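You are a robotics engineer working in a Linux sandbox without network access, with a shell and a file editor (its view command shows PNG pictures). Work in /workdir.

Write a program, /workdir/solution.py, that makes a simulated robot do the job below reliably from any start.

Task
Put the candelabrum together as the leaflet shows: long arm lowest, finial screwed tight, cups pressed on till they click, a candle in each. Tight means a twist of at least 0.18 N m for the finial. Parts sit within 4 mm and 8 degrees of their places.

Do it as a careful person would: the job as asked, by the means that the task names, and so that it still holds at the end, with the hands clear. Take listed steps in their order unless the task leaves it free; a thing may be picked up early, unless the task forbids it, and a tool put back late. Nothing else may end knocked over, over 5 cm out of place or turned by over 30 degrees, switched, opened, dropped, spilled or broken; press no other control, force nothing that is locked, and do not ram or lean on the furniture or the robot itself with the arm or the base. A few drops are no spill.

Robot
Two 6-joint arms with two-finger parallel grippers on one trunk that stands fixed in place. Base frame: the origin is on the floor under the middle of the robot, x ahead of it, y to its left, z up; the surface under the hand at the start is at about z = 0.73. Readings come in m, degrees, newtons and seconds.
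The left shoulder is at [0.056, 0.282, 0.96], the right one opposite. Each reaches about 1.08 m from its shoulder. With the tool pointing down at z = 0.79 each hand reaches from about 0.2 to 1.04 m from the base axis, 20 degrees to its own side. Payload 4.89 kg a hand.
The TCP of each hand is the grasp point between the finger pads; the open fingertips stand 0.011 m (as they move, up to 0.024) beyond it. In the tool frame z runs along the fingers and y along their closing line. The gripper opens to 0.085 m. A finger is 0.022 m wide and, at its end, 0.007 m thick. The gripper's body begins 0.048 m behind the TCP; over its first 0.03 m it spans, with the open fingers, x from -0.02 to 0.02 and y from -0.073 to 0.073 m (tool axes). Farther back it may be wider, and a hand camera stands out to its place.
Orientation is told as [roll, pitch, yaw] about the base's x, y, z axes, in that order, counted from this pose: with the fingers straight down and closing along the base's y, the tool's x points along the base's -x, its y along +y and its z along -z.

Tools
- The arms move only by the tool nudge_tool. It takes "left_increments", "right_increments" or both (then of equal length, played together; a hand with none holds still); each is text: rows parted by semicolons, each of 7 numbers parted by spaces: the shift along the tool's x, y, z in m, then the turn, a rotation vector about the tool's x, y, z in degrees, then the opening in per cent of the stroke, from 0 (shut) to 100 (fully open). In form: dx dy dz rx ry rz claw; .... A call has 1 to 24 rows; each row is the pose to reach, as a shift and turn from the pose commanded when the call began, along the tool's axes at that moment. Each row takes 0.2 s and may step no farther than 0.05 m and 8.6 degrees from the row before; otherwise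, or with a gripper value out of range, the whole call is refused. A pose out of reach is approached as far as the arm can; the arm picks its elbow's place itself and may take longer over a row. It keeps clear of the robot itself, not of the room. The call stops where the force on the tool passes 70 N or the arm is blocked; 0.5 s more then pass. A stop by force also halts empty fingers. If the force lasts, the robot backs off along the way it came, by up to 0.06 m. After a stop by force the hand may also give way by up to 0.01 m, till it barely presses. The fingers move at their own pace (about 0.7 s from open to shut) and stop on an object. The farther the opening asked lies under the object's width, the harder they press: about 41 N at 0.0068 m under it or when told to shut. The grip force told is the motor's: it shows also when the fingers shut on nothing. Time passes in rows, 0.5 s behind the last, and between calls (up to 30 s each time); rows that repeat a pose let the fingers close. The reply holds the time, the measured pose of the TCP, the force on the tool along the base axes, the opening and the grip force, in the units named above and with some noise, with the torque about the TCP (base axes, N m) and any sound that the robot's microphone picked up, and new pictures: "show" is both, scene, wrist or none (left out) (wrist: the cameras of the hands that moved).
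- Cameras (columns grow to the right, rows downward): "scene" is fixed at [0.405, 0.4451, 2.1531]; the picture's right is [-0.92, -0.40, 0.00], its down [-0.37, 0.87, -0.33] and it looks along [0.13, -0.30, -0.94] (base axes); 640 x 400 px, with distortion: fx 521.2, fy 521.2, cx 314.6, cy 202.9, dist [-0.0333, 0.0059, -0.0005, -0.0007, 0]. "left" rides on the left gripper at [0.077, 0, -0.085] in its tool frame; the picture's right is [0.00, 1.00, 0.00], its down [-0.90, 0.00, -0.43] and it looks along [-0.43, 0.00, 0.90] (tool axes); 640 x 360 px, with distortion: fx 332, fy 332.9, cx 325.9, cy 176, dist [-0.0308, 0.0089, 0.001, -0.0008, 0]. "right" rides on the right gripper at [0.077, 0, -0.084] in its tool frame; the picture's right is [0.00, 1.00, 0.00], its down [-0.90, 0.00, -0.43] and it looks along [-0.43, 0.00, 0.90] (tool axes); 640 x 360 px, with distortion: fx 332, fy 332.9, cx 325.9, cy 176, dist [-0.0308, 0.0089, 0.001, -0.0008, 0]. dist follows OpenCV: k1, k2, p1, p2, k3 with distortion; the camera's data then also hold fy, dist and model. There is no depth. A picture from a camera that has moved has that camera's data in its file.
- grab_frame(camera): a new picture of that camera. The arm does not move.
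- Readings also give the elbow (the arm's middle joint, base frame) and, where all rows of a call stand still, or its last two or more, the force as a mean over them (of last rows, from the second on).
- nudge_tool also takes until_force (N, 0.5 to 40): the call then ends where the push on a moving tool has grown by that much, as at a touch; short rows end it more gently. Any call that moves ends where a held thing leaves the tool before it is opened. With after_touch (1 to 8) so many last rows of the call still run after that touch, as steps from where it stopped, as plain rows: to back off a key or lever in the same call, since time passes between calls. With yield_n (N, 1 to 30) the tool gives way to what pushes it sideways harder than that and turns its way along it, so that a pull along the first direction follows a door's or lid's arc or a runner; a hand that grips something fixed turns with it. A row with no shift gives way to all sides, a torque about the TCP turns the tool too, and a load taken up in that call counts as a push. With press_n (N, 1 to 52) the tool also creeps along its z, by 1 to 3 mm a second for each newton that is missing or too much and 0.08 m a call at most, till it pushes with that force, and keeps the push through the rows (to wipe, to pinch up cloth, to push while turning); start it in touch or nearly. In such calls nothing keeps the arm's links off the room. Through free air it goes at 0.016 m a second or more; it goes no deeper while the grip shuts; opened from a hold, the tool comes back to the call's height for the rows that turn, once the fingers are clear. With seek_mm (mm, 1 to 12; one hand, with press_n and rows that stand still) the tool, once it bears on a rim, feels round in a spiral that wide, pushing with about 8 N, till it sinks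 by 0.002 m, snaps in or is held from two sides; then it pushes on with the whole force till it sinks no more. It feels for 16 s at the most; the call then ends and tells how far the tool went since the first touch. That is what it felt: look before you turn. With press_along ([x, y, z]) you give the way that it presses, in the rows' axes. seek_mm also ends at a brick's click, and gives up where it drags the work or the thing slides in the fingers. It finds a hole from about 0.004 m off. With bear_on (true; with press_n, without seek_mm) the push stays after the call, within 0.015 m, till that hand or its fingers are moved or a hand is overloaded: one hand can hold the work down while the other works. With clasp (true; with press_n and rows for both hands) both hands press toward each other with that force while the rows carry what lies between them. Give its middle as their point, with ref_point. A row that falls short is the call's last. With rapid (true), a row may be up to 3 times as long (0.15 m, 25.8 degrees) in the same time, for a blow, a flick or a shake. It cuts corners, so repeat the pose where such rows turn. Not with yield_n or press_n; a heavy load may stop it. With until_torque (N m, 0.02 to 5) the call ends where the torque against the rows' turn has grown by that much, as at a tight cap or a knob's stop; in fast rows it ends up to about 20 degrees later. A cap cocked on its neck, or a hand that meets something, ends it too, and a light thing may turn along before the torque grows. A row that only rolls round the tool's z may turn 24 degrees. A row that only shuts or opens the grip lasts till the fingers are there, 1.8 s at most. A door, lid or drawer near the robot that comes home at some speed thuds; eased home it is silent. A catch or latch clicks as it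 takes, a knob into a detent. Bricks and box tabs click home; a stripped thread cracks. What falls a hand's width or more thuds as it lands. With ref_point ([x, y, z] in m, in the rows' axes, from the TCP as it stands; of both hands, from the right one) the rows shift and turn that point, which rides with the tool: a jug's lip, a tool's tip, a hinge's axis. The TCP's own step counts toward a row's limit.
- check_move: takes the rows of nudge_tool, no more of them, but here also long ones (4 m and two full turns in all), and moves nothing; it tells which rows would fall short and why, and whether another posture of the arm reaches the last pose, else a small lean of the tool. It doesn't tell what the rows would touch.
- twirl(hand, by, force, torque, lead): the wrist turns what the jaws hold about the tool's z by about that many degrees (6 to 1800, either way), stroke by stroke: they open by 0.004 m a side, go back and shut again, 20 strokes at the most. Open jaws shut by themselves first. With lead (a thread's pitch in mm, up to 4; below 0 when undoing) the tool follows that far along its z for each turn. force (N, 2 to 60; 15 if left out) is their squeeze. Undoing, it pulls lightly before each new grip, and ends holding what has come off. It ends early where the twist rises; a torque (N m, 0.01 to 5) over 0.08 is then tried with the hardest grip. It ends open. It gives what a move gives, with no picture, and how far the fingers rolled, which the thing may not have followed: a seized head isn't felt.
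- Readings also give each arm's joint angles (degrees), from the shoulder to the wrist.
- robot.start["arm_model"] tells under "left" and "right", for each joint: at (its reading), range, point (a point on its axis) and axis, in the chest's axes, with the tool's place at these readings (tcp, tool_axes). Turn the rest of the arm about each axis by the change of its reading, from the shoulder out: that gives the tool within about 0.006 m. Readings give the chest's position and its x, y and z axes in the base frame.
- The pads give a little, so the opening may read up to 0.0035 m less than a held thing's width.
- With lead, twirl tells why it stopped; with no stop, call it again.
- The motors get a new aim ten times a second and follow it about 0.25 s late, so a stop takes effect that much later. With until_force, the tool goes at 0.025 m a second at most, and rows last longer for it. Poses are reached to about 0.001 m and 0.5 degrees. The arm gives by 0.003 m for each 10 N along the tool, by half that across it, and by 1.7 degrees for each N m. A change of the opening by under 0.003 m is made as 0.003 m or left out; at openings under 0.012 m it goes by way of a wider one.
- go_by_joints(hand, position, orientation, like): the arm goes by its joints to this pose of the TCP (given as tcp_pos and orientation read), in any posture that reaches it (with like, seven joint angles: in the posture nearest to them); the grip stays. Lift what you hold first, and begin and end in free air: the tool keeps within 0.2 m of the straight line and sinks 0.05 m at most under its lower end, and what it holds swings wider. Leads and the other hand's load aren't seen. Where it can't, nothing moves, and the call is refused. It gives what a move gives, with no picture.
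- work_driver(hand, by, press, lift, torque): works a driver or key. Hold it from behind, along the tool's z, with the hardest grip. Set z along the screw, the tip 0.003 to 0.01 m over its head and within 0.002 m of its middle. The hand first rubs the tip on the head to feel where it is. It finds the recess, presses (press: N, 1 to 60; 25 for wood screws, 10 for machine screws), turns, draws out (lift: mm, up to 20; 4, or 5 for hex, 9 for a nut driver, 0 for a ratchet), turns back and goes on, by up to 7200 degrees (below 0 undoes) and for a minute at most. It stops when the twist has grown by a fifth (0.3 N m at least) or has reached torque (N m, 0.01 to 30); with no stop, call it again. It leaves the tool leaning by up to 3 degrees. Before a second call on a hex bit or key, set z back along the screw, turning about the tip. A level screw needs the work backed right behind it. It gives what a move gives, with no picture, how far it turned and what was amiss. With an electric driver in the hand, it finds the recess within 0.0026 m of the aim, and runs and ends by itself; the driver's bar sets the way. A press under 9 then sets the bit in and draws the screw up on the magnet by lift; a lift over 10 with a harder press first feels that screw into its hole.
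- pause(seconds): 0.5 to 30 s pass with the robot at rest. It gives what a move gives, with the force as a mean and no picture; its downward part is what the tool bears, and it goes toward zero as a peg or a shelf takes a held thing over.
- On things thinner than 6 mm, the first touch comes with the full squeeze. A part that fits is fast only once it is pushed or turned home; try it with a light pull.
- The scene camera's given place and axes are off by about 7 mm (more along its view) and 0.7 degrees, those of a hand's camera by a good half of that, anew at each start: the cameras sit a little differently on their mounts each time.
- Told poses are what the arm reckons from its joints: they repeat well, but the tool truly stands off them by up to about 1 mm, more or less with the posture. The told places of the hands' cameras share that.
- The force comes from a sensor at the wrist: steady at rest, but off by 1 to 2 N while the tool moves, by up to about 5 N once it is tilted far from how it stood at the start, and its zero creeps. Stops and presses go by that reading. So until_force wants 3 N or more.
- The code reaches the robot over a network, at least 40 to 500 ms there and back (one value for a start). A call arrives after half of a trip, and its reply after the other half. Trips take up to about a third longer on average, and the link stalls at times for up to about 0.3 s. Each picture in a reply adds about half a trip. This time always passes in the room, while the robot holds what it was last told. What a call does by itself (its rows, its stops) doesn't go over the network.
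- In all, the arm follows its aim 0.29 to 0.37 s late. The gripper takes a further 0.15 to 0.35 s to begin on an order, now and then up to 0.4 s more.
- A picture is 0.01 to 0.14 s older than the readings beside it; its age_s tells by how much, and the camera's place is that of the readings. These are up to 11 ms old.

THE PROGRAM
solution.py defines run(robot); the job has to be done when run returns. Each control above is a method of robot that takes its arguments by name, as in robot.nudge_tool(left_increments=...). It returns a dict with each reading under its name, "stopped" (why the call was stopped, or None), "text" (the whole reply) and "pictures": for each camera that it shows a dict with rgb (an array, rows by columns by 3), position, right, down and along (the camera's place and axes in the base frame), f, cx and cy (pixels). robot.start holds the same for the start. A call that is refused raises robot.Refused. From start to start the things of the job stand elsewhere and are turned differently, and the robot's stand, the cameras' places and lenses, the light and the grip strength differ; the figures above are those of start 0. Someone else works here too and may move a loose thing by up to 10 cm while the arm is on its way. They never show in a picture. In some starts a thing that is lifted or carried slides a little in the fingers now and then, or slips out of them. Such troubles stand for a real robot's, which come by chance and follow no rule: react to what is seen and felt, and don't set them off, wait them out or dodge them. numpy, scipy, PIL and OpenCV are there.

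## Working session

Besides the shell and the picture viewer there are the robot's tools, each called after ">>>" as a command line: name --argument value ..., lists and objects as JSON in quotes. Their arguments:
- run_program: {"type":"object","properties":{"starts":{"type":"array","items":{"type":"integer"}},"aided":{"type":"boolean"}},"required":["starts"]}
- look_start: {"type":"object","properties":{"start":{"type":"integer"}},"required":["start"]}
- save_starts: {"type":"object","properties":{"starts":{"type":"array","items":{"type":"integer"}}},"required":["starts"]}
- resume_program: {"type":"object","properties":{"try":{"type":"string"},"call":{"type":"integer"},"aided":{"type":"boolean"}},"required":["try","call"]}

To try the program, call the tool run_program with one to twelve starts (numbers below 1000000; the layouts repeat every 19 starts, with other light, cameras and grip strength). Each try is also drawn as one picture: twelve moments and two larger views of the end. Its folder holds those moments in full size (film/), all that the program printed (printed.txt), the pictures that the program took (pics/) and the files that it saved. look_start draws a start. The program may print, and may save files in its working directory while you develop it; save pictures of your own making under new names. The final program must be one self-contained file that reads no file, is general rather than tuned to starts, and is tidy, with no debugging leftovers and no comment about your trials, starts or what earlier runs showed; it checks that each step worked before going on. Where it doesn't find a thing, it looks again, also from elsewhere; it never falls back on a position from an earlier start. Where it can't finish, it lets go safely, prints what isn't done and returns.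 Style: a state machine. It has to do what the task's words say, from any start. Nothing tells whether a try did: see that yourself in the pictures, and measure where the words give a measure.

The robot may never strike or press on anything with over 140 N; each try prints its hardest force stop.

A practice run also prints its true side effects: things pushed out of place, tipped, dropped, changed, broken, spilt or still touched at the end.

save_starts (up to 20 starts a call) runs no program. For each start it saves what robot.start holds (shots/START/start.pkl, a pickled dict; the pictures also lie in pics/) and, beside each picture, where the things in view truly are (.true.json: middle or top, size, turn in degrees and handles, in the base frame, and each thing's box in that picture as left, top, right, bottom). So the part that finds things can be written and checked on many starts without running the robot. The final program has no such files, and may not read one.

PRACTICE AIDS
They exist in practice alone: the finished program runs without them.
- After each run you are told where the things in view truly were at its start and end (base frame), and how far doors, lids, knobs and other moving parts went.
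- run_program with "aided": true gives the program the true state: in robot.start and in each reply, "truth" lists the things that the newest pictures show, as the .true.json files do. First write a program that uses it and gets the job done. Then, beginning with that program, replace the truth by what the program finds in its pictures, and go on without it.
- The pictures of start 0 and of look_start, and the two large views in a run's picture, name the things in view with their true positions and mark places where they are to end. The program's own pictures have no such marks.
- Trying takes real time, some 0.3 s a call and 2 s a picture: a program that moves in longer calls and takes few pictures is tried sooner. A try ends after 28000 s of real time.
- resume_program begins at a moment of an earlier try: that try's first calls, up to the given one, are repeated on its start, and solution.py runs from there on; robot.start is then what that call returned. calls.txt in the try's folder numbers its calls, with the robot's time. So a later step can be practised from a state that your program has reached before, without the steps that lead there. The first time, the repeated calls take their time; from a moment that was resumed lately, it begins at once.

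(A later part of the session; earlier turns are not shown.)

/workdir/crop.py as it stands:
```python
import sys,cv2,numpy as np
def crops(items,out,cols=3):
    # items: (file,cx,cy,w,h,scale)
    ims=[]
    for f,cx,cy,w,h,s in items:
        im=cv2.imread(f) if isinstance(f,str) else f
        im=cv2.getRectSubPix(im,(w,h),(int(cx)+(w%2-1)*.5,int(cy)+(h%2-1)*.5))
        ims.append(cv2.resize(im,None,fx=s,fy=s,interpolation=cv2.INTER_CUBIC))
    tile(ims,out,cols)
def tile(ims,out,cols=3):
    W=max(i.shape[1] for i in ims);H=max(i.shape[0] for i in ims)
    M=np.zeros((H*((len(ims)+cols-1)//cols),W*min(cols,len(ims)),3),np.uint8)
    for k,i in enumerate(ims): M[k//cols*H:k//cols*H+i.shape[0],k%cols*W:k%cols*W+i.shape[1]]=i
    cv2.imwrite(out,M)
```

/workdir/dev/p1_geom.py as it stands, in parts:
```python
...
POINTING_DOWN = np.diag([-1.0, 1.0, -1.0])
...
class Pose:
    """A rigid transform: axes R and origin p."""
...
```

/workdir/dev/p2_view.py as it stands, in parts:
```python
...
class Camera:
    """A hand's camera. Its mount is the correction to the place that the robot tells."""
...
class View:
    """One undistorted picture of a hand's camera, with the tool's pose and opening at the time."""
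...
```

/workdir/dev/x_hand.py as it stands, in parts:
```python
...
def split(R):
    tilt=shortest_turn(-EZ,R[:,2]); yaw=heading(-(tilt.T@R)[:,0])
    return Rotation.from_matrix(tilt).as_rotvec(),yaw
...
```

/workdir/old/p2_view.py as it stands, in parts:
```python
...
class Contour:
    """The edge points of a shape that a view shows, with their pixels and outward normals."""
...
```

>>> run_program --starts '[103,104,105,106,108,109,111,112,114]' --aided true

```text
start 103: the program ran to its end; ended at 204 s after 124 calls; force stops 0; side effects: none; picture: runs/015_start103/film.png
truly, at the start (base frame, m): candelabrum foot middle [0.714, -0.079, 0.785], turned -29.0 degrees; long arm middle [0.869, 0.076, 0.753], turned 95.0 degrees; short arm middle [0.688, 0.169, 0.766], turned -89.0 degrees; drip pan middle [0.602, 0.267, 0.751], turned -89.0 degrees; dinner candle middle [0.631, -0.432, 0.788], turned -85.0 degrees; drip pan middle [0.602, 0.201, 0.751], turned -89.0 degrees; dinner candle middle [0.688, -0.427, 0.788], turned -85.0 degrees; drip pan middle [0.603, 0.135, 0.751], turned -89.0 degrees; dinner candle middle [0.744, -0.422, 0.788], turned -85.0 degrees; drip pan middle [0.604, 0.069, 0.751], turned -89.0 degrees; dinner candle middle [0.801, -0.417, 0.788], turned -85.0 degrees; finial middle [0.658, -0.316, 0.751], turned 95.0 degrees; candle cup middle [0.608, -0.288, 0.752], turned 16.0 degrees; candle cup middle [0.709, -0.267, 0.752], turned -118.0 degrees; candle cup middle [0.885, -0.24, 0.744], turned 140.0 degrees; candle cup middle [0.869, -0.392, 0.744], turned -123.0 degrees
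truly, at the end (base frame, m): candelabrum foot middle [0.714, -0.079, 0.785], turned -29.0 degrees; long arm middle [0.869, 0.076, 0.753], turned 95.0 degrees; short arm middle [0.688, 0.169, 0.766], turned -89.0 degrees; drip pan middle [0.602, 0.267, 0.751], turned -89.0 degrees; dinner candle middle [0.631, -0.432, 0.788], turned -85.0 degrees; drip pan middle [0.602, 0.201, 0.751], turned -89.0 degrees; dinner candle middle [0.688, -0.427, 0.788], turned -85.0 degrees; drip pan middle [0.603, 0.135, 0.751], turned -89.0 degrees; dinner candle middle [0.744, -0.422, 0.788], turned -85.0 degrees; drip pan middle [0.604, 0.069, 0.751], turned -89.0 degrees; dinner candle middle [0.801, -0.417, 0.788], turned -85.0 degrees; finial middle [0.658, -0.316, 0.751], turned 95.0 degrees; candle cup middle [0.608, -0.288, 0.752], turned 16.0 degrees; candle cup middle [0.709, -0.267, 0.752], turned -118.0 degrees; candle cup middle [0.885, -0.24, 0.744], turned 140.0 degrees; candle cup middle [0.869, -0.392, 0.744], turned -123.0 degrees

start 104: the program ran to its end; ended at 179 s after 124 calls; force stops 0; side effects: none; picture: runs/015_start104/film.png
truly, at the start (base frame, m): candelabrum foot middle [0.624, 0.008, 0.785], turned 81.0 degrees; long arm middle [0.745, 0.261, 0.761], turned -110.0 degrees; short arm middle [0.643, 0.341, 0.766], turned 91.0 degrees; drip pan middle [0.574, 0.378, 0.751], turned -97.0 degrees; dinner candle middle [0.532, -0.35, 0.788], turned -88.0 degrees; drip pan middle [0.566, 0.312, 0.751], turned -97.0 degrees; dinner candle middle [0.589, -0.347, 0.788], turned -88.0 degrees; drip pan middle [0.559, 0.247, 0.751], turned -97.0 degrees; dinner candle middle [0.646, -0.345, 0.788], turned -88.0 degrees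; drip pan middle [0.551, 0.181, 0.751], turned -97.0 degrees; dinner candle middle [0.702, -0.343, 0.788], turned -88.0 degrees; finial middle [0.503, -0.178, 0.751], turned 63.0 degrees; candle cup middle [0.504, -0.255, 0.752], turned 119.0 degrees; candle cup middle [0.573, -0.215, 0.752], turned 16.0 degrees; candle cup middle [0.702, -0.106, 0.744], turned -159.0 degrees; candle cup middle [0.793, -0.24, 0.744], turned -151.0 degrees
truly, at the end (base frame, m): candelabrum foot middle [0.624, 0.008, 0.785], turned 81.0 degrees; long arm middle [0.745, 0.261, 0.761], turned -110.0 degrees; short arm middle [0.643, 0.341, 0.766], turned 91.0 degrees; drip pan middle [0.574, 0.378, 0.751], turned -97.0 degrees; dinner candle middle [0.532, -0.35, 0.788], turned -88.0 degrees; drip pan middle [0.566, 0.312, 0.751], turned -97.0 degrees; dinner candle middle [0.589, -0.347, 0.788], turned -88.0 degrees; drip pan middle [0.559, 0.247, 0.751], turned -97.0 degrees; dinner candle middle [0.646, -0.345, 0.788], turned -88.0 degrees; drip pan middle [0.551, 0.181, 0.751], turned -97.0 degrees; dinner candle middle [0.702, -0.343, 0.788], turned -88.0 degrees; finial middle [0.503, -0.178, 0.751], turned 63.0 degrees; candle cup middle [0.504, -0.255, 0.752], turned 119.0 degrees; candle cup middle [0.573, -0.215, 0.752], turned 16.0 degrees; candle cup middle [0.702, -0.106, 0.744], turned -159.0 degrees; candle cup middle [0.793, -0.24, 0.744], turned -151.0 degrees

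start 105: the program ran to its end; ended at 170 s after 124 calls; force stops 0; side effects: none; picture: runs/015_start105/film.png
truly, at the start (base frame, m): candelabrum foot middle [0.541, -0.075, 0.785], turned -138.0 degrees; long arm middle [0.663, 0.156, 0.761], turned 65.0 degrees; short arm middle [0.543, 0.168, 0.766], turned 60.0 degrees; drip pan middle [0.487, 0.326, 0.751], turned -100.0 degrees; dinner candle middle [0.485, -0.42, 0.788], turned -90.0 degrees; drip pan middle [0.476, 0.261, 0.751], turned -100.0 degrees; dinner candle middle [0.542, -0.42, 0.788], turned -90.0 degrees; drip pan middle [0.464, 0.196, 0.751], turned -100.0 degrees; dinner candle middle [0.599, -0.42, 0.788], turned -90.0 degrees; drip pan middle [0.453, 0.131, 0.751], turned -100.0 degrees; dinner candle middle [0.656, -0.42, 0.788], turned -90.0 degrees; finial middle [0.468, -0.279, 0.751], turned 1.0 degrees; candle cup middle [0.46, -0.339, 0.752], turned -15.0 degrees; candle cup middle [0.584, -0.251, 0.752], turned 31.0 degrees; candle cup middle [0.729, -0.229, 0.744], turned 152.0 degrees; candle cup middle [0.789, -0.359, 0.745], turned 15.0 degrees
truly, at the end (base frame, m): candelabrum foot middle [0.541, -0.075, 0.785], turned -138.0 degrees; long arm middle [0.663, 0.156, 0.761], turned 65.0 degrees; short arm middle [0.543, 0.168, 0.766], turned 60.0 degrees; drip pan middle [0.487, 0.326, 0.751], turned -100.0 degrees; dinner candle middle [0.485, -0.42, 0.788], turned -90.0 degrees; drip pan middle [0.476, 0.261, 0.751], turned -100.0 degrees; dinner candle middle [0.542, -0.42, 0.788], turned -90.0 degrees; drip pan middle [0.464, 0.196, 0.751], turned -100.0 degrees; dinner candle middle [0.599, -0.42, 0.788], turned -90.0 degrees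; drip pan middle [0.453, 0.131, 0.751], turned -100.0 degrees; dinner candle middle [0.656, -0.42, 0.788], turned -90.0 degrees; finial middle [0.468, -0.279, 0.751], turned 1.0 degrees; candle cup middle [0.46, -0.339, 0.752], turned -15.0 degrees; candle cup middle [0.584, -0.251, 0.752], turned 31.0 degrees; candle cup middle [0.729, -0.229, 0.744], turned 152.0 degrees; candle cup middle [0.789, -0.359, 0.745], turned 15.0 degrees

start 106: the program ran to its end; ended at 173 s after 124 calls; force stops 0; side effects: none; picture: runs/015_start106/film.png
truly, at the start (base frame, m): candelabrum foot middle [0.806, 0.001, 0.785], turned 110.0 degrees; long arm middle [0.797, 0.258, 0.761], turned -84.0 degrees; short arm middle [0.699, 0.311, 0.766], turned -97.0 degrees; drip pan middle [0.661, 0.41, 0.751], turned -104.0 degrees; dinner candle middle [0.625, -0.339, 0.788], turned -97.0 degrees; drip pan middle [0.645, 0.346, 0.751], turned -104.0 degrees; dinner candle middle [0.682, -0.345, 0.788], turned -97.0 degrees; drip pan middle [0.629, 0.282, 0.751], turned -104.0 degrees; dinner candle middle [0.738, -0.351, 0.788], turned -97.0 degrees; drip pan middle [0.613, 0.218, 0.751], turned -104.0 degrees; dinner candle middle [0.795, -0.358, 0.788], turned -97.0 degrees; finial middle [0.66, -0.215, 0.751], turned -101.0 degrees; candle cup middle [0.768, -0.137, 0.744], turned 31.0 degrees; candle cup middle [0.667, -0.164, 0.752], turned 42.0 degrees; candle cup middle [0.895, -0.283, 0.744], turned 166.0 degrees; candle cup middle [0.883, -0.147, 0.744], turned -165.0 degrees
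truly, at the end (base frame, m): candelabrum foot middle [0.806, 0.001, 0.785], turned 110.0 degrees; long arm middle [0.797, 0.258, 0.761], turned -84.0 degrees; short arm middle [0.699, 0.311, 0.766], turned -97.0 degrees; drip pan middle [0.661, 0.41, 0.751], turned -104.0 degrees; dinner candle middle [0.625, -0.339, 0.788], turned -97.0 degrees; drip pan middle [0.645, 0.346, 0.751], turned -104.0 degrees; dinner candle middle [0.682, -0.345, 0.788], turned -97.0 degrees; drip pan middle [0.629, 0.282, 0.751], turned -104.0 degrees; dinner candle middle [0.738, -0.351, 0.788], turned -97.0 degrees; drip pan middle [0.613, 0.218, 0.751], turned -104.0 degrees; dinner candle middle [0.795, -0.358, 0.788], turned -97.0 degrees; finial middle [0.66, -0.215, 0.751], turned -101.0 degrees; candle cup middle [0.768, -0.137, 0.744], turned 31.0 degrees; candle cup middle [0.667, -0.164, 0.752], turned 42.0 degrees; candle cup middle [0.895, -0.283, 0.744], turned 166.0 degrees; candle cup middle [0.883, -0.147, 0.744], turned -165.0 degrees

start 108: the program ran to its end; ended at 158 s after 124 calls; force stops 0; side effects: none; picture: runs/015_start108/film.png
truly, at the start (base frame, m): candelabrum foot middle [0.709, -0.129, 0.785], turned 122.0 degrees; long arm middle [0.703, 0.07, 0.761], turned 40.0 degrees; short arm middle [0.627, 0.236, 0.766], turned -91.0 degrees; drip pan middle [0.523, 0.283, 0.751], turned -84.0 degrees; dinner candle middle [0.535, -0.42, 0.788], turned -90.0 degrees; drip pan middle [0.53, 0.217, 0.751], turned -84.0 degrees; dinner candle middle [0.592, -0.42, 0.788], turned -90.0 degrees; drip pan middle [0.537, 0.152, 0.751], turned -84.0 degrees; dinner candle middle [0.649, -0.42, 0.788], turned -90.0 degrees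; drip pan middle [0.543, 0.086, 0.751], turned -84.0 degrees; dinner candle middle [0.706, -0.42, 0.788], turned -90.0 degrees; finial middle [0.639, -0.275, 0.751], turned -57.0 degrees; candle cup middle [0.54, -0.327, 0.752], turned -121.0 degrees; candle cup middle [0.513, -0.241, 0.752], turned 163.0 degrees; candle cup middle [0.672, -0.347, 0.752], turned 9.0 degrees; candle cup middle [0.784, -0.37, 0.744], turned 122.0 degrees
truly, at the end (base frame, m): candelabrum foot middle [0.709, -0.129, 0.785], turned 122.0 degrees; long arm middle [0.703, 0.07, 0.761], turned 40.0 degrees; short arm middle [0.627, 0.236, 0.766], turned -91.0 degrees; drip pan middle [0.523, 0.283, 0.751], turned -84.0 degrees; dinner candle middle [0.535, -0.42, 0.788], turned -90.0 degrees; drip pan middle [0.53, 0.217, 0.751], turned -84.0 degrees; dinner candle middle [0.592, -0.42, 0.788], turned -90.0 degrees; drip pan middle [0.537, 0.152, 0.751], turned -84.0 degrees; dinner candle middle [0.649, -0.42, 0.788], turned -90.0 degrees; drip pan middle [0.543, 0.086, 0.751], turned -84.0 degrees; dinner candle middle [0.706, -0.42, 0.788], turned -90.0 degrees; finial middle [0.639, -0.275, 0.751], turned -57.0 degrees; candle cup middle [0.54, -0.327, 0.752], turned -121.0 degrees; candle cup middle [0.513, -0.241, 0.752], turned 163.0 degrees; candle cup middle [0.672, -0.347, 0.752], turned 9.0 degrees; candle cup middle [0.784, -0.37, 0.744], turned 122.0 degrees

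start 109: the program ran to its end; ended at 154 s after 118 calls; force stops 0; side effects: none; picture: runs/015_start109/film.png
truly, at the start (base frame, m): candelabrum foot middle [0.768, -0.108, 0.785], turned -118.0 degrees; long arm middle [0.92, 0.119, 0.757], turned -75.0 degrees; short arm middle [0.785, 0.239, 0.766], turned 89.0 degrees; drip pan middle [0.698, 0.284, 0.751], turned -90.0 degrees; dinner candle middle [0.678, -0.431, 0.788], turned -90.0 degrees; drip pan middle [0.698, 0.218, 0.751], turned -90.0 degrees; dinner candle middle [0.735, -0.431, 0.788], turned -90.0 degrees; drip pan middle [0.698, 0.152, 0.751], turned -90.0 degrees; dinner candle middle [0.792, -0.431, 0.788], turned -90.0 degrees; drip pan middle [0.698, 0.086, 0.751], turned -90.0 degrees; dinner candle middle [0.849, -0.431, 0.788], turned -90.0 degrees; finial middle [0.657, -0.293, 0.751], turned 102.0 degrees; candle cup middle [0.658, -0.384, 0.752], turned 17.0 degrees; candle cup middle [0.767, -0.34, 0.752], turned -127.0 degrees; candle cup middle [0.916, -0.231, 0.744], turned 3.0 degrees; candle cup middle [0.962, -0.322, 0.744], turned -64.0 degrees
truly, at the end (base frame, m): candelabrum foot middle [0.768, -0.108, 0.785], turned -118.0 degrees; long arm middle [0.92, 0.119, 0.757], turned -75.0 degrees; short arm middle [0.785, 0.239, 0.766], turned 89.0 degrees; drip pan middle [0.698, 0.284, 0.751], turned -90.0 degrees; dinner candle middle [0.678, -0.431, 0.788], turned -90.0 degrees; drip pan middle [0.698, 0.218, 0.751], turned -90.0 degrees; dinner candle middle [0.735, -0.431, 0.788], turned -90.0 degrees; drip pan middle [0.698, 0.152, 0.751], turned -90.0 degrees; dinner candle middle [0.792, -0.431, 0.788], turned -90.0 degrees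; drip pan middle [0.698, 0.086, 0.751], turned -90.0 degrees; dinner candle middle [0.849, -0.431, 0.788], turned -90.0 degrees; finial middle [0.657, -0.293, 0.751], turned 102.0 degrees; candle cup middle [0.658, -0.384, 0.752], turned 17.0 degrees; candle cup middle [0.767, -0.34, 0.752], turned -127.0 degrees; candle cup middle [0.916, -0.231, 0.744], turned 3.0 degrees; candle cup middle [0.962, -0.322, 0.744], turned -64.0 degrees
skip left 0 0 0 [ 0.78303009 -0.11598551  0.89595126] (0.8097337984039803, 0.0)
skip left 0 0 0.5 [ 0.72742297 -0.21192086  0.90944415] (0.8315649926832472, 7.06482345122148)

start 111: the program ran to its end; ended at 190 s after 121 calls; force stops 0; side effects: none; picture: runs/015_start111/film.png
truly, at the start (base frame, m): candelabrum foot middle [0.775, 0.071, 0.785], turned 42.0 degrees; long arm middle [0.802, 0.344, 0.761], turned -88.0 degrees; short arm middle [0.732, 0.375, 0.766], turned -73.0 degrees; drip pan middle [0.638, 0.436, 0.751], turned -88.0 degrees; dinner candle middle [0.635, -0.27, 0.788], turned -90.0 degrees; drip pan middle [0.641, 0.37, 0.751], turned -88.0 degrees; dinner candle middle [0.692, -0.27, 0.788], turned -90.0 degrees; drip pan middle [0.644, 0.304, 0.751], turned -88.0 degrees; dinner candle middle [0.749, -0.27, 0.788], turned -90.0 degrees; drip pan middle [0.646, 0.238, 0.751], turned -88.0 degrees; dinner candle middle [0.806, -0.27, 0.788], turned -90.0 degrees; finial middle [0.564, -0.248, 0.74], turned -119.0 degrees; candle cup middle [0.635, -0.135, 0.752], turned -19.0 degrees; candle cup middle [0.692, -0.2, 0.756], turned 0.0 degrees; candle cup middle [0.791, -0.178, 0.752], turned 67.0 degrees; candle cup middle [0.885, -0.081, 0.744], turned 17.0 degrees
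truly, at the end (base frame, m): candelabrum foot middle [0.775, 0.071, 0.785], turned 42.0 degrees; long arm middle [0.802, 0.344, 0.761], turned -88.0 degrees; short arm middle [0.732, 0.375, 0.766], turned -73.0 degrees; drip pan middle [0.638, 0.436, 0.751], turned -88.0 degrees; dinner candle middle [0.635, -0.27, 0.788], turned -90.0 degrees; drip pan middle [0.641, 0.37, 0.751], turned -88.0 degrees; dinner candle middle [0.692, -0.27, 0.788], turned -90.0 degrees; drip pan middle [0.644, 0.304, 0.751], turned -88.0 degrees; dinner candle middle [0.749, -0.27, 0.788], turned -90.0 degrees; drip pan middle [0.646, 0.238, 0.751], turned -88.0 degrees; dinner candle middle [0.806, -0.27, 0.788], turned -90.0 degrees; finial middle [0.564, -0.248, 0.74], turned -119.0 degrees; candle cup middle [0.635, -0.135, 0.752], turned -19.0 degrees; candle cup middle [0.692, -0.2, 0.756], turned 0.0 degrees; candle cup middle [0.791, -0.178, 0.752], turned 67.0 degrees; candle cup middle [0.885, -0.081, 0.744], turned 17.0 degrees
skip right 0 0 -0.5 [0.73882169 0.17653279 0.90944415] (0.8164502752396772, 7.191071866390334)

start 112: the program ran to its end; ended at 207 s after 124 calls; force stops 0; side effects: none; picture: runs/015_start112/film.png
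truly, at the start (base frame, m): candelabrum foot middle [0.601, -0.103, 0.785], turned 55.0 degrees; long arm middle [0.771, 0.111, 0.753], turned -99.0 degrees; short arm middle [0.71, 0.291, 0.765], turned -5.0 degrees; drip pan middle [0.494, 0.313, 0.751], turned -88.0 degrees; dinner candle middle [0.535, -0.42, 0.788], turned -90.0 degrees; drip pan middle [0.496, 0.247, 0.751], turned -88.0 degrees; dinner candle middle [0.592, -0.42, 0.788], turned -90.0 degrees; drip pan middle [0.497, 0.181, 0.751], turned -88.0 degrees; dinner candle middle [0.649, -0.42, 0.788], turned -90.0 degrees; drip pan middle [0.499, 0.115, 0.751], turned -88.0 degrees; dinner candle middle [0.706, -0.42, 0.788], turned -90.0 degrees; finial middle [0.454, -0.378, 0.74], turned 165.0 degrees; candle cup middle [0.524, -0.245, 0.752], turned -2.0 degrees; candle cup middle [0.592, -0.35, 0.756], turned 0.0 degrees; candle cup middle [0.649, -0.35, 0.756], turned 0.0 degrees; candle cup middle [0.796, -0.253, 0.744], turned 5.0 degrees
truly, at the end (base frame, m): candelabrum foot middle [0.601, -0.103, 0.785], turned 55.0 degrees; long arm middle [0.771, 0.111, 0.753], turned -99.0 degrees; short arm middle [0.71, 0.291, 0.765], turned -5.0 degrees; drip pan middle [0.494, 0.313, 0.751], turned -88.0 degrees; dinner candle middle [0.535, -0.42, 0.788], turned -90.0 degrees; drip pan middle [0.496, 0.247, 0.751], turned -88.0 degrees; dinner candle middle [0.592, -0.42, 0.788], turned -90.0 degrees; drip pan middle [0.497, 0.181, 0.751], turned -88.0 degrees; dinner candle middle [0.649, -0.42, 0.788], turned -90.0 degrees; drip pan middle [0.499, 0.115, 0.751], turned -88.0 degrees; dinner candle middle [0.706, -0.42, 0.788], turned -90.0 degrees; finial middle [0.454, -0.378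, 0.74], turned 165.0 degrees; candle cup middle [0.524, -0.245, 0.752], turned -2.0 degrees; candle cup middle [0.592, -0.35, 0.756], turned 0.0 degrees; candle cup middle [0.649, -0.35, 0.756], turned 0.0 degrees; candle cup middle [0.796, -0.253, 0.744], turned 5.0 degrees

start 114: the program ran to its end; ended at 169 s after 124 calls; force stops 0; side effects: none; picture: runs/015_start114/film.png
truly, at the start (base frame, m): candelabrum foot middle [0.763, 0.026, 0.785], turned -24.0 degrees; long arm middle [0.714, 0.282, 0.761], turned -98.0 degrees; short arm middle [0.626, 0.215, 0.766], turned 100.0 degrees; drip pan middle [0.57, 0.402, 0.751], turned -98.0 degrees; dinner candle middle [0.585, -0.32, 0.788], turned -90.0 degrees; drip pan middle [0.561, 0.337, 0.751], turned -98.0 degrees; dinner candle middle [0.642, -0.32, 0.788], turned -90.0 degrees; drip pan middle [0.551, 0.271, 0.751], turned -98.0 degrees; dinner candle middle [0.699, -0.32, 0.788], turned -90.0 degrees; drip pan middle [0.542, 0.206, 0.751], turned -98.0 degrees; dinner candle middle [0.756, -0.32, 0.788], turned -90.0 degrees; finial middle [0.602, -0.117, 0.74], turned -161.0 degrees; candle cup middle [0.541, -0.196, 0.746], turned -109.0 degrees; candle cup middle [0.842, -0.398, 0.745], turned -48.0 degrees; candle cup middle [0.828, -0.241, 0.744], turned -106.0 degrees; candle cup middle [0.829, -0.12, 0.744], turned 18.0 degrees
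truly, at the end (base frame, m): candelabrum foot middle [0.763, 0.026, 0.785], turned -24.0 degrees; long arm middle [0.714, 0.282, 0.761], turned -98.0 degrees; short arm middle [0.626, 0.215, 0.766], turned 100.0 degrees; drip pan middle [0.57, 0.402, 0.751], turned -98.0 degrees; dinner candle middle [0.585, -0.32, 0.788], turned -90.0 degrees; drip pan middle [0.561, 0.337, 0.751], turned -98.0 degrees; dinner candle middle [0.642, -0.32, 0.788], turned -90.0 degrees; drip pan middle [0.551, 0.271, 0.751], turned -98.0 degrees; dinner candle middle [0.699, -0.32, 0.788], turned -90.0 degrees; drip pan middle [0.542, 0.206, 0.751], turned -98.0 degrees; dinner candle middle [0.756, -0.32, 0.788], turned -90.0 degrees; finial middle [0.602, -0.117, 0.74], turned -161.0 degrees; candle cup middle [0.541, -0.196, 0.746], turned -109.0 degrees; candle cup middle [0.842, -0.398, 0.745], turned -48.0 degrees; candle cup middle [0.828, -0.241, 0.744], turned -106.0 degrees; candle cup middle [0.829, -0.12, 0.744], turned 18.0 degrees
```

```bash
cd /workdir; cat runs/015_*/printed.txt | cut -c1-150 | head -30
cat > vt.py <<'EOF'
# offline helpers
import pickle,glob,os,sys,json,time
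for f in sorted(glob.glob('/workdir/dev/p[1-6]_*.py')): exec(compile(open(f).read(),f,'exec'))
from crop import tile
np.set_printoptions(precision=3,suppress=True,linewidth=200)
STARTS=[int(f.split('start')[1].split('/')[0]) for f in sorted(glob.glob('/workdir/runs/01[45]_*/data.pkl'))]
def load(start):
    data,truth=pickle.load(open(glob.glob(f'/workdir/runs/01[45]_start{start}/data.pkl')[0],'rb'))
    cams={s:Camera() for s in('left','right')}; V=[]
    for tag,side,p,R,pos,w in data:
        v=View(p,cams[side],Pose(R,pos),w); v.tag=tag; v.side=side; V.append(v)
    return V,cams,truth
def rpy(r,p,y): return Rotation.from_euler('xyz',[r,p,y],degrees=True).as_matrix()@POINTING_DOWN
def snap(run,tag,hand,cam=None):
    p,truth,last=pickle.load(open(glob.glob(f'/workdir/runs/{run:03d}_*/snap_{tag}.pkl')[0],'rb'))
    v=View(p,cam or Camera(),Pose(rpy(*last[hand+'_orientation']),last[hand+'_tcp_pos']),min(.085,last[hand+'_grip_width'])); v.side=hand; v.truth=truth
    return v
def bgr(v): return np.ascontiguousarray(np.clip(v.rgb,0,255).astype(np.uint8)[...,::-1])
def grey(m): return cv2.cvtColor((np.clip(m,0,1)*255).astype(np.uint8),cv2.COLOR_GRAY2BGR)
def overlay(v,things,size=450,pad=15,whole=False):
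    cs=[Contour(s,t.pose,v,[(o,u.pose) for u in things for o in u.kind.pieces if o is not s]) for t in things for s in t.kind.pieces]
    P=np.vstack([c.pixels for c in cs]+[np.zeros((0,2))])
    if len(P)==0: whole=True
    if whole: lo,hi=np.zeros(2,int),np.array(v.size)
    else: lo=np.maximum(P.min(0)-pad,0).astype(int); hi=np.minimum(P.max(0)+pad,v.size).astype(int)
    scale=size/max(hi-lo)
    im=cv2.resize(bgr(v)[lo[1]:hi[1],lo[0]:hi[0]],None,fx=scale,fy=scale,interpolation=cv2.INTER_CUBIC)
    for c in cs:
        for p,o in zip(c.pixels,c.outline):
            q=((p-lo+0.5)*scale-0.5)*16
            cv2.circle(im,(int(q[0]),int(q[1])),14,(0,255,0) if o else (255,255,0),-1,cv2.LINE_AA,4)
    return im
EOF
cat > t6.py <<'EOF'
from vt import *
ims=[]
for s in (100,104,109,112):
    V,cams,truth=load(s)
    for v in (V[4],[v for v in V if v.side=='left'][3]):
        im=bgr(v); im[(v.free<0.5)&(cv2.dilate(v.free,np.ones((3,3)))>0.5)]=(0,255,0); ims.append(im)
    v=V[4]; ims.append(cv2.applyColorMap((np.clip((v.yellow+.05)/.3,0,1)*255).astype(np.uint8),cv2.COLORMAP_JET))
tile([cv2.resize(i,None,fx=.8,fy=.8) for i in ims],'v/a.png',3)
EOF
python3 t6.py
```

```text
skip left 0 0 0 [ 0.78303009 -0.11598551  0.89595126] (0.8097337984039803, 0.0)
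skip left 0 0 0.5 [ 0.72742297 -0.21192086  0.90944415] (0.8315649926832472, 7.06482345122148)
skip right 0 0 -0.5 [0.73882169 0.17653279 0.90944415] (0.8164502752396772, 7.191071866390334)
```

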